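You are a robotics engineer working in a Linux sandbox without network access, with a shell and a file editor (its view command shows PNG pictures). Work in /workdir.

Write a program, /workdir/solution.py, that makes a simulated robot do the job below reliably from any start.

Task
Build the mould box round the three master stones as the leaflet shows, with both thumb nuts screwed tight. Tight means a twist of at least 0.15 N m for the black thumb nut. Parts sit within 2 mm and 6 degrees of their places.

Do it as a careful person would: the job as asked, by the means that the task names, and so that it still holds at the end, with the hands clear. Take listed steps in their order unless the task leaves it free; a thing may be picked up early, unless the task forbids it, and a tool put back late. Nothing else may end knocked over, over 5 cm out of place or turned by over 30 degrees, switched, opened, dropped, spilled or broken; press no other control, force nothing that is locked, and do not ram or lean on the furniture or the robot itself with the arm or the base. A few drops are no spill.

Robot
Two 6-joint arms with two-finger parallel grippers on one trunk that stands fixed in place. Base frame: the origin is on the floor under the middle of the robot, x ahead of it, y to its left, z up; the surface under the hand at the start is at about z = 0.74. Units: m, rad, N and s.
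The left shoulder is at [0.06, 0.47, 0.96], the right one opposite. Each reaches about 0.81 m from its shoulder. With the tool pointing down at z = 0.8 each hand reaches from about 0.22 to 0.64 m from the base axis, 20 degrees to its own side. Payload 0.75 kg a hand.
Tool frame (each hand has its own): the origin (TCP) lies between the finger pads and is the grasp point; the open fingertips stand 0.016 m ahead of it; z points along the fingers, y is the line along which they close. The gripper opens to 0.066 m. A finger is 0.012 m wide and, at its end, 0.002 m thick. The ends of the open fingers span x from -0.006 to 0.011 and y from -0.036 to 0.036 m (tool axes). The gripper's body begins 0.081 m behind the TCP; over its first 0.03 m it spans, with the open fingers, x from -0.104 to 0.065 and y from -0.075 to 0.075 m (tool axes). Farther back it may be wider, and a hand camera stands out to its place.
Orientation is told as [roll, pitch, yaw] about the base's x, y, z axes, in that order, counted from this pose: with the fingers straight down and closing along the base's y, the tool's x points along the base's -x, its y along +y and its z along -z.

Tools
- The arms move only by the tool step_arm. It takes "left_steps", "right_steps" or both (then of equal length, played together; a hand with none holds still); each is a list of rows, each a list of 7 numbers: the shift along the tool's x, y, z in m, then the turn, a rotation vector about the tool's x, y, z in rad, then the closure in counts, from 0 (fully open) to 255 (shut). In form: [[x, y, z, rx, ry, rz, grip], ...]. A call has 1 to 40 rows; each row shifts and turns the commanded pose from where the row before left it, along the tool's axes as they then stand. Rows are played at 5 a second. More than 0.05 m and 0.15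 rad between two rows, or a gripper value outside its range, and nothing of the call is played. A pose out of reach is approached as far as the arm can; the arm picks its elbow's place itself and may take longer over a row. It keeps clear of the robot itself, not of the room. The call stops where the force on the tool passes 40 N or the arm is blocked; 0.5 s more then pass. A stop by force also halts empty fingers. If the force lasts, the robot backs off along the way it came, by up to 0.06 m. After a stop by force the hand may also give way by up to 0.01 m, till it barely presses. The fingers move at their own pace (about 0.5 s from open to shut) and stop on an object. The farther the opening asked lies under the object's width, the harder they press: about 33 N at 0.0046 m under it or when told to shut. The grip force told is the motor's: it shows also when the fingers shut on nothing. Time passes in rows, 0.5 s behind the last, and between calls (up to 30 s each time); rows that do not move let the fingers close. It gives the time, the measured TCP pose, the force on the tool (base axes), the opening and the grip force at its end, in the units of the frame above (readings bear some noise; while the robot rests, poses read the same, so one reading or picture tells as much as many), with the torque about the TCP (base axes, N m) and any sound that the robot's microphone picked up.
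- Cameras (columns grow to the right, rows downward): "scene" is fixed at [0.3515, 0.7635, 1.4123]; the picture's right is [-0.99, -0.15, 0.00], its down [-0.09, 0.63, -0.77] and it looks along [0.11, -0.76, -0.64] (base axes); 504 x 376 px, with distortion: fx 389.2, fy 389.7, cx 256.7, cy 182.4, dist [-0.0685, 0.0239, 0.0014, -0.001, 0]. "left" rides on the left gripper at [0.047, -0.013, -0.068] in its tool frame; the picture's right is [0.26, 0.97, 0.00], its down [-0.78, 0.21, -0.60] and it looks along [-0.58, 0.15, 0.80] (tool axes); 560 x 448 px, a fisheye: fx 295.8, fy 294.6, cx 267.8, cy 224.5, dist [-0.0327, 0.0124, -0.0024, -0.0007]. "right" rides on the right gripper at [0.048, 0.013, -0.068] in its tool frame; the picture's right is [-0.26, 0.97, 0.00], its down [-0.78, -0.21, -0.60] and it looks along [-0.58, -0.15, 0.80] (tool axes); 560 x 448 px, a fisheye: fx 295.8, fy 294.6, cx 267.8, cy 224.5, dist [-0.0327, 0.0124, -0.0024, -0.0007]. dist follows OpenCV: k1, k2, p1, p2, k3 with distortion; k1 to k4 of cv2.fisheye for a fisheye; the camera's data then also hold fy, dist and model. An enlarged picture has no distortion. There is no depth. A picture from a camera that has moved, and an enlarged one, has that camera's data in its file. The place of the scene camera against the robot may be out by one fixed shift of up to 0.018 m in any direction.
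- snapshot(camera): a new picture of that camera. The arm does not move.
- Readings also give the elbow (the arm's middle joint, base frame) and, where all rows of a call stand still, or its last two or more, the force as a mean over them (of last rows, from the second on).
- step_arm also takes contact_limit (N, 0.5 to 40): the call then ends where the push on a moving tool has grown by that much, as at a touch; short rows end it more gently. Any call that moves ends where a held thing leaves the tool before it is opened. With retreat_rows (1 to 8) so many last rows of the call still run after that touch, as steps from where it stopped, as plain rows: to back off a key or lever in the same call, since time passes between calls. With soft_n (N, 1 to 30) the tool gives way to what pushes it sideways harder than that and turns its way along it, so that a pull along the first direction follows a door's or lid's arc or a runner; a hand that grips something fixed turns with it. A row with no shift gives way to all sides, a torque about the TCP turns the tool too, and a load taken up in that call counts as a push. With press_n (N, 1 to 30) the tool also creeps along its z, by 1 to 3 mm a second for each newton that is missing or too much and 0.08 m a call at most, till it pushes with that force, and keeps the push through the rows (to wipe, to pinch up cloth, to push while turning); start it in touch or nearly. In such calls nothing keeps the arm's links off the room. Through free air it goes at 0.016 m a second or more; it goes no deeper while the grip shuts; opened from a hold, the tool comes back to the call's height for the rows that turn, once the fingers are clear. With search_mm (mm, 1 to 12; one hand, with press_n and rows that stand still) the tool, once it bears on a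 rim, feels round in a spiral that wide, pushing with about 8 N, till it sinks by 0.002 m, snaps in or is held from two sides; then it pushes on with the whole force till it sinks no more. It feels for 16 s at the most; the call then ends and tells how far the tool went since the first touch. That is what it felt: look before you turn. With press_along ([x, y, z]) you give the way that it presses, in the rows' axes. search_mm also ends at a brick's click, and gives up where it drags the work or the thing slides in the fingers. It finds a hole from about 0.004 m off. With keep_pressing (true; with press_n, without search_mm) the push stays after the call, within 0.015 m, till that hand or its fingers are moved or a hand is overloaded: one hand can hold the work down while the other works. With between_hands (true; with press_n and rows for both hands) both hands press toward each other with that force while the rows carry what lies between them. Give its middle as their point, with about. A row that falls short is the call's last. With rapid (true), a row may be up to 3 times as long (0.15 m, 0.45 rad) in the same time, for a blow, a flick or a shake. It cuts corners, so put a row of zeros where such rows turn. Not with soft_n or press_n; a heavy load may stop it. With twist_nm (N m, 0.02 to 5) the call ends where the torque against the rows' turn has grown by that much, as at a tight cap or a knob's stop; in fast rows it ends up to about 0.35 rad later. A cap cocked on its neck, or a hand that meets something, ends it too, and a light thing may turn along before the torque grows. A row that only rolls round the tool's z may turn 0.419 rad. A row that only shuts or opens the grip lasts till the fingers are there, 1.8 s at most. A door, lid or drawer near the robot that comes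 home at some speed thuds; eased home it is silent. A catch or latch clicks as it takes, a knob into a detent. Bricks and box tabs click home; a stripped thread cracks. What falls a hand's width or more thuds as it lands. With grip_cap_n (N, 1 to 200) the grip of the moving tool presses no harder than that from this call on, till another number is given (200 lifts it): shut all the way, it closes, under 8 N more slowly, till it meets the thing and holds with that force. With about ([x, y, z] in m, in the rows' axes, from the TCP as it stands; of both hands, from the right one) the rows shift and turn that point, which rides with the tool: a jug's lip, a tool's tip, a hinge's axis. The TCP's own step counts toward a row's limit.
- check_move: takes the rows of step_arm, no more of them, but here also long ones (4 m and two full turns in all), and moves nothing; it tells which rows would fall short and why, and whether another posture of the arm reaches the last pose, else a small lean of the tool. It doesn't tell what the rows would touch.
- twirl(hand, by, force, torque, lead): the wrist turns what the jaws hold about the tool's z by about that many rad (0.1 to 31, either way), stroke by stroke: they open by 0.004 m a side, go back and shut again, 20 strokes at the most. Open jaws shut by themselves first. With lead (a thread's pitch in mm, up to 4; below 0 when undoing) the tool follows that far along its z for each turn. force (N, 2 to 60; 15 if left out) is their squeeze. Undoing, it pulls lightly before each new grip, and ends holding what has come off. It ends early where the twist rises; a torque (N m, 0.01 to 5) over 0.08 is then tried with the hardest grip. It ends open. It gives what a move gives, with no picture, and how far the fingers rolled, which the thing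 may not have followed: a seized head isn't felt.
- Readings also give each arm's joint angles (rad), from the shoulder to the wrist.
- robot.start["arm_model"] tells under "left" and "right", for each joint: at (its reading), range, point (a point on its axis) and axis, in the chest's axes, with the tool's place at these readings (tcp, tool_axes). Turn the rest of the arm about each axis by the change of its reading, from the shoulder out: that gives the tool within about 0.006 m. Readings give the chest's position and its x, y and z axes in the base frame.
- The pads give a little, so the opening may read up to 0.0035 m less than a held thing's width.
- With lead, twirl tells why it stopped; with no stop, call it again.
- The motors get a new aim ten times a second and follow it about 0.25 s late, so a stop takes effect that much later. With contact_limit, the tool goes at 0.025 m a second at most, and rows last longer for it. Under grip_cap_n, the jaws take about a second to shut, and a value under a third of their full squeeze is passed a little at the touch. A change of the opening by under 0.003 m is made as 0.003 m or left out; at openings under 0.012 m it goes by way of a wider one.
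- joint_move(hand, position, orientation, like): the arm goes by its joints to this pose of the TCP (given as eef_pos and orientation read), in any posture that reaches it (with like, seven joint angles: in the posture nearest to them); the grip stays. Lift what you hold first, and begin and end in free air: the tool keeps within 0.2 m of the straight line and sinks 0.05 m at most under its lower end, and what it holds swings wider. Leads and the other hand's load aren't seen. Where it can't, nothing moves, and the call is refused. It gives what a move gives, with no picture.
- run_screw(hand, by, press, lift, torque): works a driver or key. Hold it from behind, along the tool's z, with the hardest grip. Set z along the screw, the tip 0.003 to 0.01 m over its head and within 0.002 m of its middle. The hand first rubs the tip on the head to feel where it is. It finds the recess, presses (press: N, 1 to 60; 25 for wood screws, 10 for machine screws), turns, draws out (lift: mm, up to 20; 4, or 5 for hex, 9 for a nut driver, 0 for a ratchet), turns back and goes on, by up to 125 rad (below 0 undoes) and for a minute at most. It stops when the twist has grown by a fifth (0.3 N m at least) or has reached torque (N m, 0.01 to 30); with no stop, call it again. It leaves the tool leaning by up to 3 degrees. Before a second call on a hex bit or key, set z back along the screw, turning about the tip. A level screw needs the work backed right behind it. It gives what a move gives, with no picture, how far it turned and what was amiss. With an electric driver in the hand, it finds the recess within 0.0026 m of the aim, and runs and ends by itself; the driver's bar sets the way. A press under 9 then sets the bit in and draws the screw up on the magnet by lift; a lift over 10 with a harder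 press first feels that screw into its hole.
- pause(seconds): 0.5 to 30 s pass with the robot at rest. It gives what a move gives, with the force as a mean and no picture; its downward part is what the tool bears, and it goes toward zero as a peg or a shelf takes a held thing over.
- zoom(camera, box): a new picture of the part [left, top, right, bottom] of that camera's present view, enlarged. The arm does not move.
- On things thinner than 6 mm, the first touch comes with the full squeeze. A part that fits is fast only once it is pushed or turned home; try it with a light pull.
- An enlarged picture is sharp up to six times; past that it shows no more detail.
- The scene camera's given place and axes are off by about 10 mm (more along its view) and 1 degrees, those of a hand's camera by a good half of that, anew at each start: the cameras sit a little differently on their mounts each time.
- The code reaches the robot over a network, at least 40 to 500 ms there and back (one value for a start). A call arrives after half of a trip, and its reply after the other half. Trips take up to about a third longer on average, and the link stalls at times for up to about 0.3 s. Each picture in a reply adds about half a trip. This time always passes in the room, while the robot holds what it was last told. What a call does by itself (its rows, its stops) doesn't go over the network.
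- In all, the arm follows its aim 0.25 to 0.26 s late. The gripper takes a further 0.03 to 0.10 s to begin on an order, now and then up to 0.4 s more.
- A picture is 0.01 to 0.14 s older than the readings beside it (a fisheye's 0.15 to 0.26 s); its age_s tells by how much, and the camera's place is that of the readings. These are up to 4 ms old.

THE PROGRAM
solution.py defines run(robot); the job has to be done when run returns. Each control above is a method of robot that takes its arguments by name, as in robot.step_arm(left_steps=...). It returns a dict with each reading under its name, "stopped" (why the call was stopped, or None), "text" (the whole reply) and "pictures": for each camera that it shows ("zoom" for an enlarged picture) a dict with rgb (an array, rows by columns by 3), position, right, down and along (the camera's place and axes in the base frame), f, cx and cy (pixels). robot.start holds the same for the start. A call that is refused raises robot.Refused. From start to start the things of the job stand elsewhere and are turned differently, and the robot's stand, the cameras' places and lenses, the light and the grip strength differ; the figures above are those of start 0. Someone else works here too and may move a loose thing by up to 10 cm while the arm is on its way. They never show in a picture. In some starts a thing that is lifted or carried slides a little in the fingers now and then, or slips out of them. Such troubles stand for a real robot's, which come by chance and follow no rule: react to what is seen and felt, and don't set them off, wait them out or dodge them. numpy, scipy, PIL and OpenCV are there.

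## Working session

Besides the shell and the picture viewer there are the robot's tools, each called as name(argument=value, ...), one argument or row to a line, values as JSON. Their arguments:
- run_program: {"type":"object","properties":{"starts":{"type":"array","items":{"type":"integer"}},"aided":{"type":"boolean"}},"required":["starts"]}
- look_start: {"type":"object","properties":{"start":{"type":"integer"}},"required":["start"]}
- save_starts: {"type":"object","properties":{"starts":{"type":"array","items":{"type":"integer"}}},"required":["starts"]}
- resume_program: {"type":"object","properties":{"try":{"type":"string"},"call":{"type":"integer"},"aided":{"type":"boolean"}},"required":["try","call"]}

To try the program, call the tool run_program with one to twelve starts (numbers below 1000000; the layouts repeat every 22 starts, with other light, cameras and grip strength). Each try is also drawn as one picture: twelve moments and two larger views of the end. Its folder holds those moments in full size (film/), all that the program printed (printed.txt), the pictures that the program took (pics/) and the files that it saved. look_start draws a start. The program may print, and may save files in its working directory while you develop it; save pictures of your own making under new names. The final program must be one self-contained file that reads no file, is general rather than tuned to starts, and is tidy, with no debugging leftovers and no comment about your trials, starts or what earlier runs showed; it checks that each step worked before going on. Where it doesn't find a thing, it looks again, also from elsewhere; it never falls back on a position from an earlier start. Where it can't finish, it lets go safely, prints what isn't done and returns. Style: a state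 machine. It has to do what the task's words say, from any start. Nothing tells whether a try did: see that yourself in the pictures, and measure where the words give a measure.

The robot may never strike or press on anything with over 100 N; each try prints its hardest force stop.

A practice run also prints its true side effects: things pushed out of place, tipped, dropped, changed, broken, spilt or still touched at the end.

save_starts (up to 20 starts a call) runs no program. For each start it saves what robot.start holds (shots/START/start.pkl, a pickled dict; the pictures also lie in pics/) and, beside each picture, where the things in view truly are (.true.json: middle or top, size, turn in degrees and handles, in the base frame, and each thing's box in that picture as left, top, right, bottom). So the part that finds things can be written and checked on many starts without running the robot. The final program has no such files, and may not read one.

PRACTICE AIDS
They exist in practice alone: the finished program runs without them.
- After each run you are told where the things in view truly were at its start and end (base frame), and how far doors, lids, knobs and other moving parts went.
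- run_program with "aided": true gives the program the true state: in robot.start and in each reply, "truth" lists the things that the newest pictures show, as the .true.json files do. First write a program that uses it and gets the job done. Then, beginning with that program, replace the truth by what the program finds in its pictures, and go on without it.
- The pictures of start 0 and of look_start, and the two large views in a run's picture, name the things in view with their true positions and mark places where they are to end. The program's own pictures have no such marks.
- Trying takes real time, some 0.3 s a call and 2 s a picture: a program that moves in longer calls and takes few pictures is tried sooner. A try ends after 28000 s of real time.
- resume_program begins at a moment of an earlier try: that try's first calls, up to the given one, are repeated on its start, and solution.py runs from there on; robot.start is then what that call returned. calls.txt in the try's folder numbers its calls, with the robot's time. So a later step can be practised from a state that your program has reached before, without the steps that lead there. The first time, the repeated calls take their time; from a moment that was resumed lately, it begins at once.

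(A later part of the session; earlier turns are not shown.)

```bash
cd /workdir; cat > tools_truth.py <<'E'
import json,glob
def truth(s):
    out={}
    for f in glob.glob(f'/workdir/shots/{s}/pics/*.true.json'):
        for t in json.load(open(f))['things']:
            out[(t['name'],tuple(t['centre']))]=t
    return sorted(out.values(),key=lambda t:(t['name'],t['centre'][1]))
E
python3 - <<'E'
import sys; sys.path.insert(0,'/workdir')
from tools_truth import *
import pickle
for s in list(range(20))+[22,23]:
    d=pickle.load(open(f'/workdir/shots/{s}/start.pkl','rb'))
    print('==',s,d['left_eef_pos'],d['right_eef_pos'],d['pictures']['scene']['position'],d['chest position'])
    for n in ['casting work board','mould box base','long white wall','teal cross wall','oval master stone','round master stone','small master stone','orange sprue cone','black thumb nut']:
        print('  ',n[:12],' | '.join(f"{t['centre']} y{t['yaw']:.0f} t{t['tilt']}" for t in truth(s) if t['name']==n))
E
```

```text
== 0 [0.3787, 0.258, 1.0449] [0.3324, -0.1236, 1.0392] [0.3515 0.7635 1.4123] [-0.0, -0.0001, 0.9599]
   casting work [0.493, 0.009, 0.754] y-90 t0
   mould box ba [0.513, 0.009, 0.785] y-90 t0
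   long white w [0.493, 0.214, 0.774] y0 t0 | [0.493, 0.259, 0.774] y0 t0
   teal cross w [0.553, -0.337, 0.771] y0 t0 | [0.553, -0.29, 0.771] y0 t0 | [0.553, -0.243, 0.771] y0 t0 | [0.553, -0.196, 0.771] y0 t0
   oval master  [0.383, -0.349, 0.758] y-93 t0
   round master [0.361, -0.165, 0.758] y-24 t0
   small master [0.37, -0.01, 0.758] y-32 t0
   orange sprue [0.464, 0.299, 0.768] y-119 t0 | [0.37, 0.305, 0.768] y78 t0 | [0.434, 0.355, 0.768] y-52 t0
   black thumb  [0.619, 0.303, 0.757] y88 t0 | [0.626, 0.415, 0.755] y-162 t33
== 1 [0.3568, 0.2186, 1.0631] [0.3399, -0.0983, 1.033] [-0.325   1.0246  2.0096] [0.0002, -0.0, 0.9598]
   casting work [0.443, 0.009, 0.754] y-90 t0
   mould box ba [0.463, 0.009, 0.785] y-90 t0
   long white w [0.443, 0.214, 0.774] y0 t0 | [0.443, 0.259, 0.774] y0 t0
   teal cross w [0.503, -0.337, 0.771] y0 t0 | [0.503, -0.29, 0.771] y0 t0 | [0.503, -0.243, 0.771] y0 t0 | [0.503, -0.196, 0.771] y0 t0
   oval master  [0.327, -0.397, 0.757] y158 t12
   round master [0.532, -0.4, 0.756] y63 t16
   small master [0.354, -0.229, 0.758] y8 t0
   orange sprue [0.408, 0.285, 0.768] y-178 t0 | [0.543, 0.301, 0.768] y125 t0 | [0.494, 0.307, 0.768] y-130 t0
   black thumb  [0.363, 0.364, 0.757] y-143 t0 | [0.482, 0.379, 0.757] y104 t0
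== 2 [0.405, 0.1035, 0.9605] [0.3615, -0.2107, 1.0463] [0.3776 0.6577 1.3415] [0.0001, 0.0001, 0.9601]
   casting work [0.443, -0.091, 0.754] y-90 t0
   mould box ba [0.463, -0.091, 0.785] y-90 t0
   long white w [0.443, 0.114, 0.774] y0 t0 | [0.443, 0.159, 0.774] y0 t0
   teal cross w [0.503, -0.437, 0.771] y0 t0 | [0.503, -0.39, 0.771] y0 t0 | [0.503, -0.343, 0.771] y0 t0 | [0.503, -0.296, 0.771] y0 t0
   oval master  [0.358, -0.381, 0.758] y-86 t0
   round master [0.294, -0.477, 0.758] y14 t0
   small master [0.285, -0.179, 0.756] y-152 t20
   orange sprue [0.583, -0.04, 0.768] y135 t0 | [0.309, 0.191, 0.768] y84 t0 | [0.367, 0.271, 0.768] y-34 t0
   black thumb  [0.284, 0.073, 0.754] y-16 t27 | [0.41, 0.287, 0.757] y100 t0
== 3 [0.3196, 0.1531, 1.0437] [0.3478, -0.0654, 1.0161] [0.3299 0.6884 1.4566] [0.0, 0.0, 0.9601]
   casting work [0.493, 0.009, 0.754] y-90 t0
   mould box ba [0.513, 0.009, 0.785] y-90 t0
   long white w [0.493, 0.214, 0.774] y0 t0 | [0.493, 0.259, 0.774] y0 t0
   teal cross w [0.553, -0.337, 0.771] y0 t0 | [0.553, -0.29, 0.771] y0 t0 | [0.553, -0.243, 0.771] y0 t0 | [0.553, -0.196, 0.771] y0 t0
   oval master  [0.408, -0.281, 0.758] y-86 t0
   round master [0.375, -0.2, 0.758] y-4 t0
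   small master [0.353, -0.09, 0.758] y-175 t0
   orange sprue [0.609, 0.307, 0.768] y60 t0 | [0.493, 0.313, 0.768] y-34 t0 | [0.338, 0.318, 0.759] y66 t0
   black thumb  [0.354, 0.164, 0.757] y123 t0 | [0.474, 0.378, 0.757] y174 t0
== 4 [0.354, 0.2232, 1.0768] [0.3391, -0.1016, 1.0126] [ 0.0987 -0.4721  1.5965] [0.0, 0.0001, 0.9601]
   casting work [0.443, 0.009, 0.754] y-90 t0
   mould box ba [0.463, 0.009, 0.785] y-90 t0
   long white w [0.443, 0.214, 0.774] y0 t0 | [0.443, 0.259, 0.774] y0 t0
   teal cross w [0.503, -0.337, 0.771] y0 t0 | [0.503, -0.29, 0.771] y0 t0 | [0.503, -0.243, 0.771] y0 t0 | [0.503, -0.196, 0.771] y0 t0
   oval master  [0.49, -0.388, 0.758] y-89 t0
   round master [0.337, -0.215, 0.758] y164 t0
   small master [0.29, 0.109, 0.758] y-86 t17
   orange sprue [0.581, 0.096, 0.768] y63 t0 | [0.486, 0.303, 0.768] y-4 t0 | [0.331, 0.366, 0.768] y65 t0
   black thumb  [0.579, 0.382, 0.757] y52 t0 | [0.431, 0.404, 0.757] y-155 t0
== 5 [0.3772, 0.1799, 0.9923] [0.339, -0.1014, 1.0078] [0.1139 0.4918 1.6037] [0.0001, -0.0002, 0.9598]
   casting work [0.493, 0.009, 0.754] y-90 t0
   mould box ba [0.513, 0.009, 0.785] y-90 t0
   long white w [0.493, 0.214, 0.774] y0 t0 | [0.493, 0.259, 0.774] y0 t0
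   teal cross w [0.553, -0.337, 0.771] y0 t0 | [0.553, -0.29, 0.771] y0 t0 | [0.553, -0.243, 0.771] y0 t0 | [0.553, -0.196, 0.771] y0 t0
   oval master  [0.368, -0.108, 0.758] y63 t0
   round master [0.42, -0.314, 0.758] y151 t0
   small master [0.52, -0.382, 0.758] y-106 t0
   orange sprue [0.383, 0.124, 0.768] y114 t0 | [0.622, 0.181, 0.768] y-107 t0 | [0.452, 0.399, 0.768] y-170 t0
   black thumb  [0.635, 0.298, 0.757] y-5 t0 | [0.45, 0.302, 0.757] y97 t0
== 6 [0.2822, 0.0689, 1.0849] [0.3978, -0.2602, 0.9897] [0.0379 0.5148 1.9047] [0.0001, 0.0, 0.96]
   casting work [0.543, -0.041, 0.754] y-90 t0
   mould box ba [0.563, -0.041, 0.785] y-90 t0
   long white w [0.543, 0.164, 0.774] y0 t0 | [0.543, 0.209, 0.774] y0 t0
   teal cross w [0.603, -0.387, 0.771] y0 t0 | [0.603, -0.34, 0.771] y0 t0 | [0.603, -0.293, 0.771] y0 t0 | [0.603, -0.246, 0.771] y0 t0
   oval master  [0.59, -0.435, 0.758] y-92 t0
   round master [0.453, -0.401, 0.758] y-91 t0
   small master [0.389, -0.079, 0.757] y67 t17
   orange sprue [0.439, 0.105, 0.768] y151 t0 | [0.543, 0.254, 0.768] y-107 t0 | [0.619, 0.332, 0.757] y178 t80
   black thumb  [0.406, 0.041, 0.757] y-10 t0 | [0.702, 0.308, 0.754] y101 t25
== 7 [0.3075, 0.1767, 1.0865] [0.324, -0.1432, 1.0416] [0.1956 0.6862 1.5218] [0.0, 0.0, 0.9601]
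   casting work [0.443, 0.009, 0.754] y-90 t0
   mould box ba [0.463, 0.009, 0.785] y-90 t0
   long white w [0.443, 0.214, 0.774] y0 t0 | [0.443, 0.259, 0.774] y0 t0
   teal cross w [0.503, -0.337, 0.771] y0 t0 | [0.503, -0.29, 0.771] y0 t0 | [0.503, -0.243, 0.771] y0 t0 | [0.503, -0.196, 0.771] y0 t0
   oval master  [0.326, -0.295, 0.758] y-108 t0
   round master [0.504, -0.395, 0.757] y73 t20
   small master [0.3, -0.066, 0.758] y134 t0
   orange sprue [0.535, 0.317, 0.768] y-38 t0 | [0.59, 0.416, 0.759] y-52 t0 | [0.457, 0.417, 0.759] y-82 t0
   black thumb  [0.354, 0.062, 0.757] y94 t0 | [0.288, 0.069, 0.755] y62 t37
== 8 [0.3183, 0.1558, 1.0588] [0.3346, -0.1148, 1.0327] [0.3784 0.6525 1.4443] [0.0001, -0.0002, 0.9601]
   casting work [0.493, -0.091, 0.754] y-90 t0
   mould box ba [0.513, -0.091, 0.785] y-90 t0
   long white w [0.493, 0.114, 0.774] y0 t0 | [0.493, 0.159, 0.774] y0 t0
   teal cross w [0.553, -0.437, 0.771] y0 t0 | [0.553, -0.39, 0.771] y0 t0 | [0.553, -0.343, 0.771] y0 t0 | [0.553, -0.296, 0.771] y0 t0
   oval master  [0.374, -0.316, 0.758] y-137 t0
   round master [0.349, -0.168, 0.758] y-144 t0
   small master [0.484, -0.497, 0.756] y94 t24
   orange sprue [0.475, 0.201, 0.768] y-99 t0 | [0.465, 0.281, 0.768] y165 t0 | [0.351, 0.301, 0.756] y-89 t78
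   black thumb  [0.398, 0.056, 0.757] y-49 t0 | [0.64, 0.282, 0.757] y43 t0
== 9 [0.3323, 0.123, 0.9962] [0.318, -0.1559, 1.0457] [0.0358 0.709  1.2126] [-0.0001, -0.0, 0.9599]
   casting work [0.493, -0.041, 0.754] y-90 t0
   mould box ba [0.513, -0.041, 0.785] y-90 t0
   long white w [0.493, 0.164, 0.774] y0 t0 | [0.493, 0.209, 0.774] y0 t0
   teal cross w [0.553, -0.387, 0.771] y0 t0 | [0.553, -0.34, 0.771] y0 t0 | [0.553, -0.293, 0.771] y0 t0 | [0.553, -0.246, 0.771] y0 t0
   oval master  [0.369, -0.323, 0.758] y132 t0
   round master [0.361, -0.418, 0.758] y177 t0
   small master [0.345, -0.185, 0.758] y95 t0
   orange sprue [0.371, 0.014, 0.768] y166 t0 | [0.542, 0.26, 0.768] y66 t0 | [0.427, 0.379, 0.748] y-9 t80
   black thumb  [0.638, 0.072, 0.757] y70 t0 | [0.391, 0.292, 0.757] y162 t0
== 10 [0.3358, 0.1121, 1.011] [0.3621, -0.2104, 0.9948] [-0.1395  0.8021  2.1886] [-0.0001, -0.0, 0.9599]
   casting work [0.443, -0.091, 0.754] y-90 t0
   mould box ba [0.463, -0.091, 0.785] y-90 t0
   long white w [0.443, 0.114, 0.774] y0 t0 | [0.443, 0.159, 0.774] y0 t0
   teal cross w [0.503, -0.437, 0.771] y0 t0 | [0.503, -0.39, 0.771] y0 t0 | [0.503, -0.343, 0.771] y0 t0 | [0.503, -0.296, 0.771] y0 t0
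   oval master  [0.358, -0.381, 0.758] y-86 t0
   round master [0.306, -0.497, 0.757] y-21 t19
   small master [0.587, -0.047, 0.758] y-5 t0
   orange sprue [0.603, 0.079, 0.759] y83 t0 | [0.46, 0.268, 0.768] y103 t0 | [0.419, 0.303, 0.768] y68 t0
   black thumb  [0.465, 0.211, 0.757] y-75 t0 | [0.587, 0.278, 0.757] y-38 t0
== 11 [0.4663, 0.3466, 1.0203] [0.2839, -0.0596, 1.0772] [-0.0942  0.3627  1.5949] [0.0001, -0.0, 0.9599]
   casting work [0.443, 0.009, 0.754] y-90 t0
   mould box ba [0.463, 0.009, 0.785] y-90 t0
   long white w [0.443, 0.214, 0.774] y0 t0 | [0.443, 0.259, 0.774] y0 t0
   teal cross w [0.503, -0.337, 0.771] y0 t0 | [0.503, -0.29, 0.771] y0 t0 | [0.503, -0.243, 0.771] y0 t0 | [0.503, -0.196, 0.771] y0 t0
   oval master  [0.32, -0.214, 0.758] y-113 t0
   round master [0.371, -0.363, 0.758] y-71 t0
   small master [0.457, -0.395, 0.757] y35 t18
   orange sprue [0.578, 0.073, 0.768] y56 t0 | [0.359, 0.289, 0.768] y133 t0 | [0.47, 0.395, 0.768] y-34 t0
   black thumb  [0.535, 0.294, 0.757] y-93 t0 | [0.522, 0.374, 0.757] y-106 t0
== 12 [0.334, 0.1184, 1.0459] [0.4039, -0.2728, 0.9963] [0.0213 0.8967 2.1718] [0.0002, 0.0001, 0.9599]
   casting work [0.443, -0.091, 0.754] y-90 t0
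   mould box ba [0.463, -0.091, 0.785] y-90 t0
   long white w [0.443, 0.114, 0.774] y0 t0 | [0.443, 0.159, 0.774] y0 t0
   teal cross w [0.503, -0.437, 0.771] y0 t0 | [0.503, -0.39, 0.771] y0 t0 | [0.503, -0.343, 0.771] y0 t0 | [0.503, -0.296, 0.771] y0 t0
   oval master  [0.314, -0.255, 0.758] y-98 t0
   round master [0.308, -0.431, 0.758] y14 t0
   small master [0.289, -0.15, 0.757] y-46 t20
   orange sprue [0.344, -0.015, 0.768] y-6 t0 | [0.585, 0.064, 0.768] y136 t0 | [0.288, 0.068, 0.759] y130 t0
   black thumb  [0.287, 0.263, 0.755] y158 t32 | [0.452, 0.295, 0.757] y104 t0
== 13 [0.3418, 0.0934, 1.0176] [0.3723, -0.1902, 1.0018] [-0.2833 -0.6025  1.3883] [-0.0001, -0.0002, 0.9599]
   casting work [0.443, -0.091, 0.754] y-90 t0
   mould box ba [0.463, -0.091, 0.785] y-90 t0
   long white w [0.443, 0.114, 0.774] y0 t0 | [0.443, 0.159, 0.774] y0 t0
   teal cross w [0.503, -0.437, 0.771] y0 t0 | [0.503, -0.39, 0.771] y0 t0 | [0.503, -0.343, 0.771] y0 t0 | [0.503, -0.296, 0.771] y0 t0
   oval master  [0.347, -0.323, 0.758] y163 t0
   round master [0.478, -0.494, 0.757] y22 t21
   small master [0.284, -0.181, 0.756] y53 t16
   orange sprue [0.278, -0.037, 0.752] y89 t97 | [0.378, 0.315, 0.759] y-76 t0 | [0.314, 0.329, 0.748] y-138 t80
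   black thumb  [0.299, 0.234, 0.757] y-87 t0 | [0.435, 0.285, 0.757] y166 t0
== 14 [0.3426, 0.0912, 1.0431] [0.3116, -0.1686, 1.0749] [-0.3259  1.0228  1.8235] [0.0001, 0.0002, 0.96]
   casting work [0.443, -0.091, 0.754] y-90 t0
   mould box ba [0.463, -0.091, 0.785] y-90 t0
   long white w [0.443, 0.114, 0.774] y0 t0 | [0.443, 0.159, 0.774] y0 t0
   teal cross w [0.503, -0.437, 0.771] y0 t0 | [0.503, -0.39, 0.771] y0 t0 | [0.503, -0.343, 0.771] y0 t0 | [0.503, -0.296, 0.771] y0 t0
   oval master  [0.48, -0.49, 0.758] y100 t0
   round master [0.341, -0.377, 0.758] y-101 t0
   small master [0.335, -0.058, 0.758] y-8 t0
   orange sprue [0.326, 0.08, 0.768] y144 t0 | [0.403, 0.195, 0.768] y100 t0 | [0.508, 0.199, 0.768] y-134 t0
   black thumb  [0.378, 0.261, 0.757] y-109 t0 | [0.578, 0.268, 0.757] y122 t0
== 15 [0.3736, 0.1869, 0.9901] [0.2713, -0.1033, 1.0652] [-0.4009  0.8843  2.0504] [-0.0, -0.0, 0.96]
   casting work [0.443, 0.009, 0.754] y-90 t0
   mould box ba [0.463, 0.009, 0.785] y-90 t0
   long white w [0.443, 0.214, 0.774] y0 t0 | [0.443, 0.259, 0.774] y0 t0
   teal cross w [0.503, -0.337, 0.771] y0 t0 | [0.503, -0.29, 0.771] y0 t0 | [0.503, -0.243, 0.771] y0 t0 | [0.503, -0.196, 0.771] y0 t0
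   oval master  [0.49, -0.402, 0.756] y65 t14
   round master [0.327, -0.379, 0.758] y-23 t0
   small master [0.323, -0.088, 0.758] y-174 t0
   orange sprue [0.614, 0.17, 0.748] y51 t80 | [0.372, 0.292, 0.768] y-51 t0 | [0.433, 0.3, 0.768] y-20 t0
   black thumb  [0.302, 0.39, 0.757] y10 t0 | [0.496, 0.414, 0.755] y109 t37
== 16 [0.3305, 0.1261, 0.9921] [0.3106, -0.1706, 1.0666] [-0.0212  0.8181  2.1152] [0.0001, 0.0001, 0.96]
   casting work [0.543, -0.141, 0.754] y-90 t0
   mould box ba [0.563, -0.141, 0.785] y-90 t0
   long white w [0.543, 0.064, 0.774] y0 t0 | [0.543, 0.109, 0.774] y0 t0
   teal cross w [0.603, -0.487, 0.771] y0 t0 | [0.603, -0.44, 0.771] y0 t0 | [0.603, -0.393, 0.771] y0 t0 | [0.603, -0.346, 0.771] y0 t0
   oval master  [0.457, -0.395, 0.758] y-101 t0
   round master [0.4, -0.515, 0.758] y-147 t0
   small master [0.427, -0.31, 0.758] y161 t0
   orange sprue [0.546, 0.193, 0.768] y-144 t0 | [0.538, 0.235, 0.768] y37 t0
   black thumb  [0.387, -0.127, 0.755] y143 t32 | [0.478, 0.236, 0.757] y-47 t0
== 17 [0.3187, 0.154, 1.02] [0.3325, -0.1218, 1.0403] [0.1156 0.6787 1.366 ] [-0.0, -0.0, 0.9599]
   casting work [0.543, 0.009, 0.754] y-90 t0
   mould box ba [0.563, 0.009, 0.785] y-90 t0
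   long white w [0.543, 0.214, 0.774] y0 t0 | [0.543, 0.259, 0.774] y0 t0
   teal cross w [0.603, -0.337, 0.771] y0 t0 | [0.603, -0.29, 0.771] y0 t0 | [0.603, -0.243, 0.771] y0 t0 | [0.603, -0.196, 0.771] y0 t0
   oval master  [0.458, -0.281, 0.758] y-86 t0
   round master [0.418, -0.069, 0.758] y67 t0
   small master [0.429, 0.112, 0.758] y29 t0
   orange sprue [0.692, 0.126, 0.768] y124 t0 | [0.7, 0.333, 0.759] y-165 t0 | [0.534, 0.394, 0.768] y-18 t0
   black thumb  [0.388, 0.341, 0.755] y-128 t35 | [0.477, 0.395, 0.757] y109 t0
== 18 [0.3482, 0.6877, 0.9546] [0.3128, -0.1661, 1.0711] [-0.1297 -0.4705  2.0824] [0.0001, -0.0, 0.9599]
   casting work 
   mould box ba 
   long white w [0.543, 0.064, 0.774] y0 t0 | [0.543, 0.109, 0.774] y0 t0
   teal cross w [0.603, -0.487, 0.771] y0 t0 | [0.603, -0.44, 0.771] y0 t0 | [0.603, -0.393, 0.771] y0 t0 | [0.603, -0.346, 0.771] y0 t0
   oval master  [0.395, -0.264, 0.758] y-102 t0
   round master [0.473, -0.421, 0.758] y-90 t0
   small master [0.399, -0.039, 0.758] y177 t0
   orange sprue [0.689, 0.152, 0.768] y-14 t0 | [0.407, 0.186, 0.768] y-160 t0 | [0.609, 0.233, 0.768] y112 t0
   black thumb  [0.512, 0.152, 0.757] y106 t0 | [0.532, 0.24, 0.757] y-156 t0
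== 19 [0.389, 0.2589, 0.9861] [0.285, -0.0537, 1.0487] [ 0.1238 -0.0228  2.1451] [0.0001, 0.0001, 0.9601]
   casting work [0.493, 0.009, 0.754] y-90 t0
   mould box ba [0.513, 0.009, 0.785] y-90 t0
   long white w [0.493, 0.214, 0.774] y0 t0 | [0.493, 0.259, 0.774] y0 t0
   teal cross w [0.553, -0.337, 0.771] y0 t0 | [0.553, -0.29, 0.771] y0 t0 | [0.553, -0.243, 0.771] y0 t0 | [0.553, -0.196, 0.771] y0 t0
   oval master  [0.344, -0.234, 0.758] y-71 t0
   round master [0.416, -0.376, 0.758] y-148 t0
   small master [0.36, -0.111, 0.758] y111 t0
   orange sprue [0.609, 0.289, 0.768] y-132 t0 | [0.412, 0.323, 0.768] y-16 t0 | [0.564, 0.431, 0.748] y14 t80
   black thumb  [0.51, 0.293, 0.757] y102 t0 | [0.469, 0.388, 0.757] y-23 t0
== 22 [0.3102, 0.1719, 1.0664] [0.3271, -0.1364, 1.0058] [0.4024 0.5705 1.6274] [-0.0, 0.0001, 0.96]
   casting work [0.493, 0.009, 0.754] y-90 t0
   mould box ba [0.513, 0.009, 0.785] y-90 t0
   long white w [0.493, 0.214, 0.774] y0 t0 | [0.493, 0.259, 0.774] y0 t0
   teal cross w [0.553, -0.337, 0.771] y0 t0 | [0.553, -0.29, 0.771] y0 t0 | [0.553, -0.243, 0.771] y0 t0 | [0.553, -0.196, 0.771] y0 t0
   oval master  [0.383, -0.349, 0.758] y-93 t0
   round master [0.361, -0.165, 0.758] y-24 t0
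   small master [0.37, -0.01, 0.758] y-32 t0
   orange sprue [0.464, 0.299, 0.768] y-119 t0 | [0.37, 0.305, 0.768] y78 t0 | [0.434, 0.355, 0.768] y-52 t0
   black thumb  [0.619, 0.303, 0.757] y88 t0 | [0.626, 0.415, 0.755] y-162 t33
== 23 [0.3464, 0.2351, 1.0862] [0.3268, -0.1367, 1.0594] [-0.0468  0.598   1.9403] [0.0001, -0.0, 0.96]
   casting work [0.443, 0.009, 0.754] y-90 t0
   mould box ba [0.463, 0.009, 0.785] y-90 t0
   long white w [0.443, 0.214, 0.774] y0 t0 | [0.443, 0.259, 0.774] y0 t0
   teal cross w [0.503, -0.337, 0.771] y0 t0 | [0.503, -0.29, 0.771] y0 t0 | [0.503, -0.243, 0.771] y0 t0 | [0.503, -0.196, 0.771] y0 t0
   oval master  [0.327, -0.397, 0.757] y158 t12
   round master [0.532, -0.399, 0.756] y63 t16
   small master [0.354, -0.229, 0.758] y8 t0
   orange sprue [0.408, 0.285, 0.768] y-178 t0 | [0.543, 0.301, 0.768] y125 t0 | [0.494, 0.307, 0.768] y-130 t0
   black thumb  [0.363, 0.364, 0.757] y-143 t0 | [0.482, 0.379, 0.757] y104 t0
```

```bash
cd /workdir; cat > solution.py <<'E'
import numpy as np
from PIL import Image
import os
def run(robot):
    print(os.getcwd(), os.listdir('.'))
    print([m for m in dir(robot) if not m.startswith('_')])
    # start 9: leaflet in scene
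    for (cx,cy) in [(48,85),(88,70),(118,55),(145,45),(85,150),(115,130),(140,112),(160,100)]:
        r=robot.zoom(camera="scene", box=[cx-42,cy-31,cx+42,cy+31])
E
```

```text
(no output)
```

run_program(
  starts=[9],
  aided=true,
)

```text
start 9: the program ran to its end; ended at 3 s after 8 calls; force stops 0; side effects: none; picture: runs/005_start9/film.png
truly, at the start (base frame, m): oval master stone middle [0.369, -0.323, 0.758], turned 132.0 degrees; orange sprue cone middle [0.427, 0.379, 0.748], turned -9.0 degrees; round master stone middle [0.361, -0.418, 0.758], turned 177.0 degrees; orange sprue cone middle [0.371, 0.014, 0.768], turned 166.0 degrees; small master stone middle [0.345, -0.185, 0.758], turned 95.0 degrees; orange sprue cone middle [0.542, 0.26, 0.768], turned 66.0 degrees; long white wall middle [0.493, 0.164, 0.774], turned 0.0 degrees; long white wall middle [0.493, 0.209, 0.774], turned 0.0 degrees; teal cross wall middle [0.553, -0.246, 0.771], turned 0.0 degrees; teal cross wall middle [0.553, -0.293, 0.771], turned 0.0 degrees; teal cross wall middle [0.553, -0.34, 0.771], turned 0.0 degrees; teal cross wall middle [0.553, -0.387, 0.771], turned 0.0 degrees; black thumb nut middle [0.391, 0.292, 0.757], turned 162.0 degrees; black thumb nut middle [0.638, 0.072, 0.757], turned 70.0 degrees; casting work board middle [0.493, -0.041, 0.754], turned -90.0 degrees; mould box base middle [0.513, -0.041, 0.785], turned -90.0 degrees
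truly, at the end (base frame, m): oval master stone middle [0.369, -0.323, 0.758], turned 132.0 degrees; orange sprue cone middle [0.427, 0.379, 0.748], turned -9.0 degrees; round master stone middle [0.361, -0.418, 0.758], turned 177.0 degrees; orange sprue cone middle [0.371, 0.014, 0.768], turned 166.0 degrees; small master stone middle [0.345, -0.185, 0.758], turned 95.0 degrees; orange sprue cone middle [0.542, 0.26, 0.768], turned 66.0 degrees; long white wall middle [0.493, 0.164, 0.774], turned 0.0 degrees; long white wall middle [0.493, 0.209, 0.774], turned 0.0 degrees; teal cross wall middle [0.553, -0.246, 0.771], turned 0.0 degrees; teal cross wall middle [0.553, -0.293, 0.771], turned 0.0 degrees; teal cross wall middle [0.553, -0.34, 0.771], turned 0.0 degrees; teal cross wall middle [0.553, -0.387, 0.771], turned 0.0 degrees; black thumb nut middle [0.391, 0.292, 0.757], turned 162.0 degrees; black thumb nut middle [0.638, 0.072, 0.757], turned 70.0 degrees; casting work board middle [0.493, -0.041, 0.754], turned -90.0 degrees; mould box base middle [0.513, -0.041, 0.785], turned -90.0 degrees
/workdir/runs/005_start9 ['.link', 'solution.py', 'printed.txt', 'pics']
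['Refused', 'start']
```

```bash
cd /workdir; cat > mont.py <<'E'
import sys,glob
from PIL import Image, ImageDraw
def mont(fs,out,cols=4,scale=1.0):
    ims=[Image.open(f).convert('RGB') for f in fs]
    W=int(max(i.width for i in ims)*scale);H=int(max(i.height for i in ims)*scale)
    rows=(len(ims)+cols-1)//cols
    im=Image.new('RGB',(W*min(cols,len(ims)),H*rows))
    d=ImageDraw.Draw(im)
    for i,(x,f) in enumerate(zip(ims,fs)):
        if scale!=1: x=x.resize((int(x.width*scale),int(x.height*scale)),Image.LANCZOS)
        im.paste(x,((i%cols)*W,(i//cols)*H))
        d.text(((i%cols)*W+3,(i//cols)*H+3),f.split('/')[-1],fill=(255,255,0))
    im.save(out)
if __name__=='__main__':
    cols=int(sys.argv[1]);sc=float(sys.argv[2])
    mont(sys.argv[3:],'/workdir/pics/m1.png',cols,sc)
E
python3 mont.py 4 1 runs/005_start9/pics/*zoom.png
```

```text
(no output)
```

View /workdir/pics/m1.png

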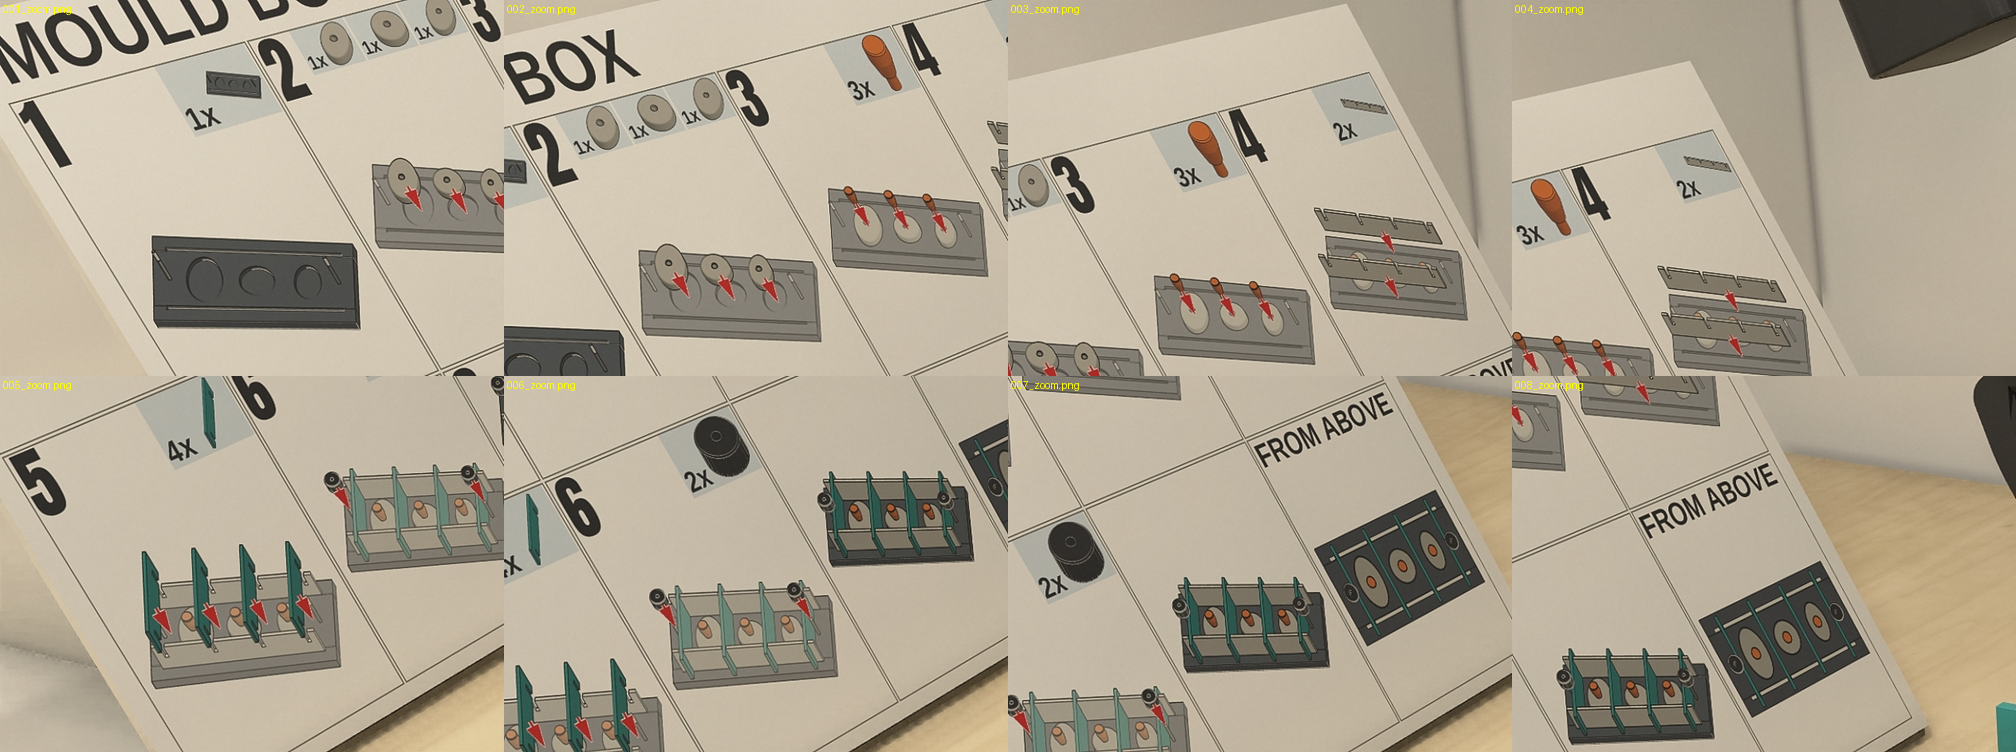

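```bash
cd /workdir; cat > solution.py <<'E'
import numpy as np, time
def show(r,t0):
    print('--- real %.2f'%(time.time()-t0), list(r['pictures'].keys()), [k for k in r if k not in('text','pictures')]); print(r['text'])
def run(robot):
    print(robot.start.get('truth'))
    t0=time.time(); r=robot.step_arm(left_steps=[[0,0,0.02,0,0,0,0]]*4); show(r,t0)
    print(r.get('truth'))
    t0=time.time(); r=robot.step_arm(left_steps=[[0.002,0,0,0,0,0,0]]); show(r,t0)
    t0=time.time(); r=robot.step_arm(left_steps=[[0.002,0,0,0,0,0,128]],right_steps=[[0.002,0,0,0,0,0,255]]); show(r,t0)
    t0=time.time(); r=robot.pause(seconds=1); show(r,t0)
    t0=time.time(); r=robot.snapshot(camera='left'); show(r,t0)
    t0=time.time(); r=robot.snapshot(camera='right'); show(r,t0)
    t0=time.time(); r=robot.zoom(camera='left',box=[200,100,360,260]); show(r,t0)
    t0=time.time(); r=robot.check_move(left_steps=[[-0.3,-0.2,0,0,0,0,0]]); show(r,t0)
    t0=time.time(); r=robot.joint_move(hand='left',position=[0.4,0.2,0.95],orientation=[0,0,0.5]); show(r,t0)
E
```

```text
(no output)
```

run_program(
  starts=[0],
  aided=true,
)

```text
start 0: the program ran to its end; ended at 6 s after 9 calls; force stops 0; side effects: none; picture: runs/006_start0/film.png
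truly, at the start (base frame, m): oval master stone middle [0.383, -0.349, 0.758], turned -93.0 degrees; orange sprue cone middle [0.37, 0.305, 0.768], turned 78.0 degrees; round master stone middle [0.361, -0.165, 0.758], turned -24.0 degrees; orange sprue cone middle [0.434, 0.355, 0.768], turned -52.0 degrees; small master stone middle [0.37, -0.01, 0.758], turned -32.0 degrees; orange sprue cone middle [0.464, 0.299, 0.768], turned -119.0 degrees; long white wall middle [0.493, 0.214, 0.774], turned 0.0 degrees; long white wall middle [0.493, 0.259, 0.774], turned 0.0 degrees; teal cross wall middle [0.553, -0.196, 0.771], turned 0.0 degrees; teal cross wall middle [0.553, -0.243, 0.771], turned 0.0 degrees; teal cross wall middle [0.553, -0.29, 0.771], turned 0.0 degrees; teal cross wall middle [0.553, -0.337, 0.771], turned 0.0 degrees; black thumb nut middle [0.619, 0.303, 0.757], turned 88.0 degrees; black thumb nut middle [0.626, 0.415, 0.755], turned -162.0 degrees; mould box base middle [0.513, 0.009, 0.785], turned -90.0 degrees; casting work board middle [0.493, 0.009, 0.754], turned -90.0 degrees
truly, at the end (base frame, m): oval master stone middle [0.383, -0.349, 0.758], turned -93.0 degrees; orange sprue cone middle [0.37, 0.305, 0.768], turned 78.0 degrees; round master stone middle [0.361, -0.165, 0.758], turned -24.0 degrees; orange sprue cone middle [0.434, 0.355, 0.768], turned -52.0 degrees; small master stone middle [0.37, -0.01, 0.758], turned -32.0 degrees; orange sprue cone middle [0.464, 0.299, 0.768], turned -119.0 degrees; long white wall middle [0.493, 0.214, 0.774], turned 0.0 degrees; long white wall middle [0.493, 0.259, 0.774], turned 0.0 degrees; teal cross wall middle [0.553, -0.196, 0.771], turned 0.0 degrees; teal cross wall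 middle [0.553, -0.243, 0.771], turned 0.0 degrees; teal cross wall middle [0.553, -0.29, 0.771], turned 0.0 degrees; teal cross wall middle [0.553, -0.337, 0.771], turned 0.0 degrees; black thumb nut middle [0.619, 0.303, 0.757], turned 88.0 degrees; black thumb nut middle [0.626, 0.415, 0.755], turned -162.0 degrees; casting work board middle [0.493, 0.009, 0.754], turned -90.0 degrees; mould box base middle [0.513, 0.009, 0.785], turned -90.0 degrees
', 'right_eef_pos', 'right_orientation', 'right_force', 'right_mean force', 'right_ft_torque', 'right_width', 'right_finger_force', 'right_joint angles', 'right_elbow', 'chest position', 'chest axes', 'truth']
t: 4.9
left_eef_pos: [0.3749, 0.2584, 0.9677]
left_orientation: [0.007, 0.005, 0.0]
left_force: [4.3, -2.0, 3.2]
left_mean force: [4.28, -1.73, 4.37]
left_ft_torque: [0.2, 0.26, -0.03]
left_width: 0.0329
left_finger_force: 0.1
left_joint angles: [0.593, 0.113, 0.0, 1.74, -0.003, 1.297, 0.593]
left_elbow: [0.1372, 0.4179, 1.2511]
right_eef_pos: [0.3319, -0.1234, 1.0386]
right_orientation: [-0.012, 0.007, 0.0]
right_force: [6.2, 7.5, 5.0]
right_mean force: [6.95, 7.34, 5.36]
right_ft_torque: [-0.25, 0.24, 0.02]
right_width: 0.0
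right_finger_force: 24.9
right_joint angles: [0.906, 0.291, 0.0, 1.251, -0.002, 1.613, 0.906]
right_elbow: [0.1481, -0.3569, 1.23]
chest position: [-0.0, -0.0001, 0.9599]
chest axes: [[1.0, 0.0, 0.0], [0.0, 1.0, 0.0], [0.0, 0.0, 1.0]]
--- real 0.88 ['left'] ['stopped', 'taken', 'truth']
taken
--- real 0.69 ['right'] ['stopped', 'taken', 'truth']
taken
--- real 0.73 ['zoom'] ['stopped', '3.16 times; it has an f, cx and cy of its own', 'truth']
3.16 times; it has an f, cx and cy of its own
--- real 0.11 [] ['stopped', 'left hand would fall short', 'truth']
left hand would fall short: row 1 (row 1: the arm is stretched; short by 0.174 m and 0.0 rad; no clear posture reaches the last pose from here)
--- real 0.57 [] ['stopped', 't', 'left_eef_pos', 'left_orientation', 'left_force', 'left_ft_torque', 'left_width', 'left_finger_force', 'left_joint angles', 'left_elbow', 'right_eef_pos', 'right_orientation', 'right_force', 'right_ft_torque', 'right_width', 'right_finger_force', 'right_joint angles', 'right_elbow', 'chest position', 'chest axes', 'truth']
t: 6.4
left_eef_pos: [0.3981, 0.2032, 0.9446]
left_orientation: [0.012, 0.007, 0.496]
left_force: [-12.3, 9.6, -3.5]
left_ft_torque: [-0.18, -0.37, -0.04]
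left_width: 0.0329
left_finger_force: 0.0
left_joint angles: [0.667, 0.3, 0.0, 1.555, 0.003, 1.3, 1.161]
left_elbow: [0.175, 0.3799, 1.2289]
right_eef_pos: [0.3318, -0.1234, 1.0384]
right_orientation: [-0.012, 0.007, 0.0]
right_force: [6.4, 6.8, 4.7]
right_ft_torque: [-0.23, 0.2, 0.04]
right_width: 0.0
right_finger_force: 25.2
right_joint angles: [0.906, 0.291, 0.0, 1.253, -0.002, 1.611, 0.906]
right_elbow: [0.1481, -0.3569, 1.23]
chest position: [-0.0, -0.0001, 0.9599]
chest axes: [[1.0, 0.0, 0.0], [0.0, 1.0, 0.0], [0.0, 0.0, 1.0]]
```

```bash
cd /workdir; grep -v -e elbow -e chest -e right_ runs/006_start0/printed.txt | cut -c1-420 | head -40; grep -e '^---' runs/006_start0/printed.txt | cut -c1-60; ls runs/006_start0/pics; python3 mont.py 3 1 $(ls runs/006_start0/pics/*.png | tail -3)
```

```text
[{'name': 'oval master stone', 'centre': [0.383, -0.349, 0.758], 'size': [0.053, 0.083, 0.018], 'yaw': -93.0, 'tilt': 0, 'foot_top_z': [0.749, 0.767]}, {'name': 'orange sprue cone', 'centre': [0.37, 0.305, 0.768], 'size': [0.019, 0.019, 0.038], 'yaw': 78.0, 'tilt': 0, 'foot_top_z': [0.749, 0.787]}, {'name': 'round master stone', 'centre': [0.361, -0.165, 0.758], 'size': [0.054, 0.054, 0.018], 'yaw': -24.0, 'tilt': 0,
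t: 1.4
left_eef_pos: [0.3785, 0.2591, 0.9727]
left_orientation: [0.003, -0.002, 0.0]
left_force: [1.1, -0.3, 6.0]
left_ft_torque: [0.23, 0.29, 0.0]
left_width: 0.0661
left_finger_force: 0.1
left_joint angles: [0.586, 0.112, 0.0, 1.726, -0.003, 1.304, 0.586]
left joints allow a turn about the tool's z of: [3.491, -2.443]
[{'name': 'oval master stone', 'centre': [0.383, -0.349, 0.758], 'size': [0.053, 0.083, 0.018], 'yaw': -93.0, 'tilt': 0, 'foot_top_z': [0.749, 0.767]}, {'name': 'orange sprue cone', 'centre': [0.37, 0.305, 0.768], 'size': [0.019, 0.019, 0.038], 'yaw': 78.0, 'tilt': 0, 'foot_top_z': [0.749, 0.787]}, {'name': 'round master stone', 'centre': [0.361, -0.165, 0.758], 'size': [0.054, 0.054, 0.018], 'yaw': -24.0, 'tilt': 0,
t: 2.1
left_eef_pos: [0.3772, 0.2589, 0.9698]
left_orientation: [0.005, 0.002, 0.001]
left_force: [2.8, -1.8, 5.0]
left_ft_torque: [0.29, 0.29, -0.01]
left_width: 0.0661
left_finger_force: 0.0
left_joint angles: [0.588, 0.113, 0.0, 1.733, -0.003, 1.299, 0.59]
left joints allow a turn about the tool's z of: [3.665, -2.443]
t: 3.4
left_eef_pos: [0.3751, 0.2584, 0.968]
left_orientation: [0.007, 0.003, 0.002]
left_force: [5.0, -2.3, 4.7]
left_ft_torque: [0.2, 0.31, -0.04]
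left_width: 0.0329
left_finger_force: 0.0
left_joint angles: [0.593, 0.113, 0.0, 1.74, -0.003, 1.297, 0.593]
left joints allow a turn about the tool's z of: [3.665, -2.443]
right joints allow a turn about the tool's z of: [2.094, -3.84]
t: 4.9
left_eef_pos: [0.3749, 0.2584, 0.9677]
left_orientation: [0.007, 0.005, 0.0]
left_force: [4.3, -2.0, 3.2]
left_mean force: [4.28, -1.73, 4.37]
left_ft_torque: [0.2, 0.26, -0.03]
left_width: 0.0329
left_finger_force: 0.1
left_joint angles: [0.593, 0.113, 0.0, 1.74, -0.003, 1.297, 0.593]
--- real 0.88 ['left'] ['stopped', 'taken', 'truth']
--- real 0.77 [] ['stopped', 't', 'left_eef_pos', 'left_orie
--- real 0.38 [] ['stopped', 't', 'left_eef_pos', 'left_orie
--- real 0.62 [] ['stopped', 't', 'left_eef_pos', 'left_orie
--- real 0.70 [] ['stopped', 't', 'left_eef_pos', 'left_orie
--- real 0.88 ['left'] ['stopped', 'taken', 'truth']
--- real 0.69 ['right'] ['stopped', 'taken', 'truth']
--- real 0.73 ['zoom'] ['stopped', '3.16 times; it has an f,
--- real 0.11 [] ['stopped', 'left hand would fall short', '
--- real 0.57 [] ['stopped', 't', 'left_eef_pos', 'left_orie
000_left.json
000_left.png
000_right.json
000_right.png
000_scene.json
000_scene.png
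005_left.json
005_left.png
006_right.json
006_right.png
008_zoom.json
008_zoom.png
```

View /workdir/pics/m1.png

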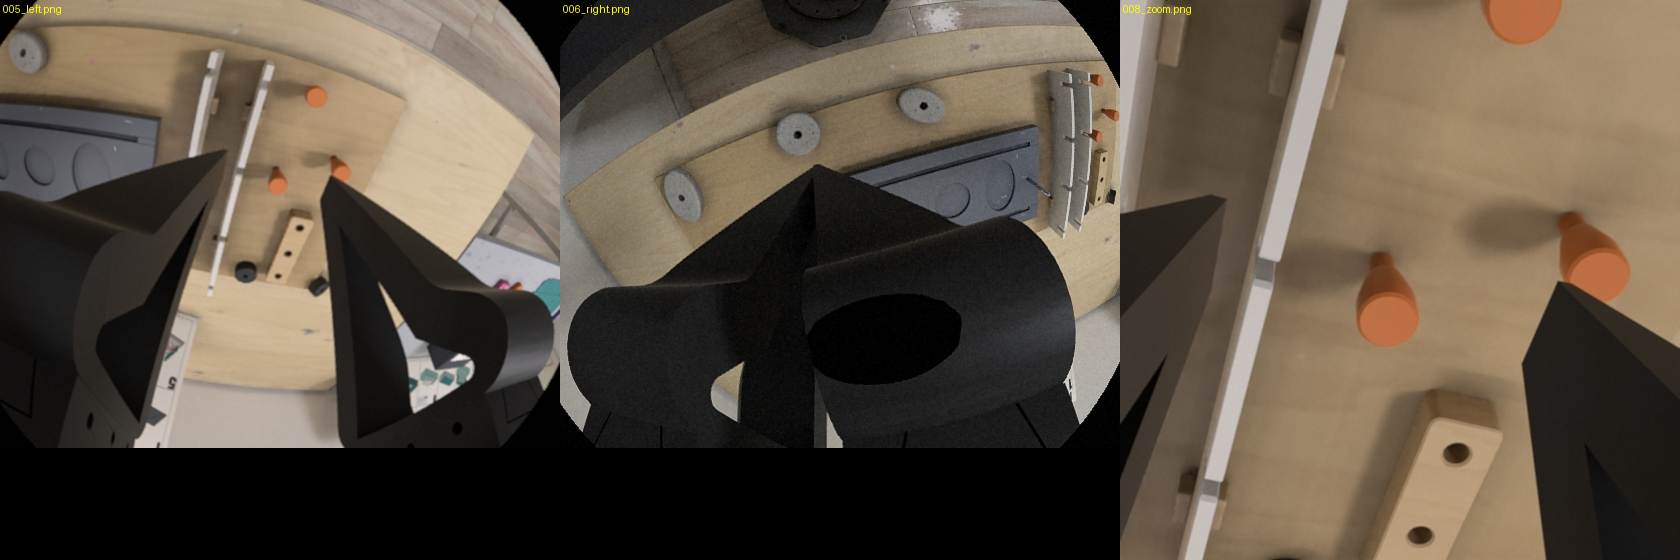

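```bash
mkdir -p /workdir/dev; cd /workdir; cat > dev/lib0.py <<'E'
import numpy as np, pickle, time
from scipy.spatial.transform import Rotation as Rot
R0=np.diag([-1.,1,-1])
def rpy2R(o): return Rot.from_euler('xyz',o).as_matrix()@R0
def R2rpy(R): return Rot.from_matrix(R@R0).as_euler('xyz')
def rv(v): return Rot.from_rotvec(v).as_matrix()
def lg(R): return Rot.from_matrix(R).as_rotvec()
class Rec:
    """records every call"""
    def __init__(s,robot):
        s.robot=robot; s.log=[('start',{},robot.start)]; s.last=robot.start
    def __call__(s,name,**kw):
        r=getattr(s.robot,name)(**kw)
        s.log.append((name,kw,r))
        if 'left_eef_pos' in r: s.last=r
        return r
    def save(s,f='log.pkl'): pickle.dump(s.log,open(f,'wb'))
class Arm0:
    def __init__(s,rec,side):
        s.rec=rec;s.side=side; s.p,s.R=s.read(); s.g=0
    def read(s):
        r=s.rec.last
        return np.array(r[s.side+'_eef_pos']),rpy2R(r[s.side+'_orientation'])
    def rows(s,p,R,g=None,step=0.04,ang=0.13,n=None):
        if g is not None: s.g=g
        w=lg(s.R.T@R); d=np.array(p)-s.p
        n=n or max(1,int(np.ceil(max(np.linalg.norm(d)/step,np.linalg.norm(w)/ang))))
        rows=[]
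        for i in range(n):
            rows.append([*(s.R.T@d/n),*(w/n),s.g]); s.R=s.R@rv(w/n)
        s.p=np.array(p,float)
        return [[float(x) for x in r] for r in rows]
    def go(s,p,R=None,g=None,hold=0,step=0.04,ang=0.13,n=None,**kw):
        rows=s.rows(p,s.R if R is None else R,g,step,ang,n)+[[0,0,0,0,0,0,s.g]]*hold
        while rows:
            r=s.rec('step_arm',**{s.side+'_steps':rows[:40]},**kw); rows=rows[40:]
            if r['stopped']: print('STOP',r['stopped']); break
        s.rec.log[-1][1]['cmd']=(s.side,s.p.copy(),s.R.copy())
        return r
    def err(s):
        p,R=s.read(); return np.round((p-s.p)*1e3,1),np.round(lg(R@s.R.T)*1e3,0)
E
cat > solution.py <<'E'
import sys; sys.path.insert(0,'/workdir/dev')
from lib0 import *
def run(robot):
    rec=Rec(robot); L=Arm0(rec,'left')
    p=np.array([0.46,0.15,0.88])
    def pr(tag): print(tag,'t',rec.last['t'],'cmd',np.round((L.p-p)*1e3,1),'meas',np.round((L.read()[0]-p)*1e3,1),L.err()[1],rec.last['left_force'])
    L.go(p,R0); pr('go')
    for i in range(5): rec('pause',seconds=1); pr('pause')
    rec('pause',seconds=10); pr('pause10')
    for ax in range(3):
        for d in [1]*8+[-1]*16+[1]*8:
            q=L.p.copy(); q[ax]+=d*0.0015
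            L.go(q); pr('ax%d'%ax)
    rec.save()
E
```

```text
(no output)
```

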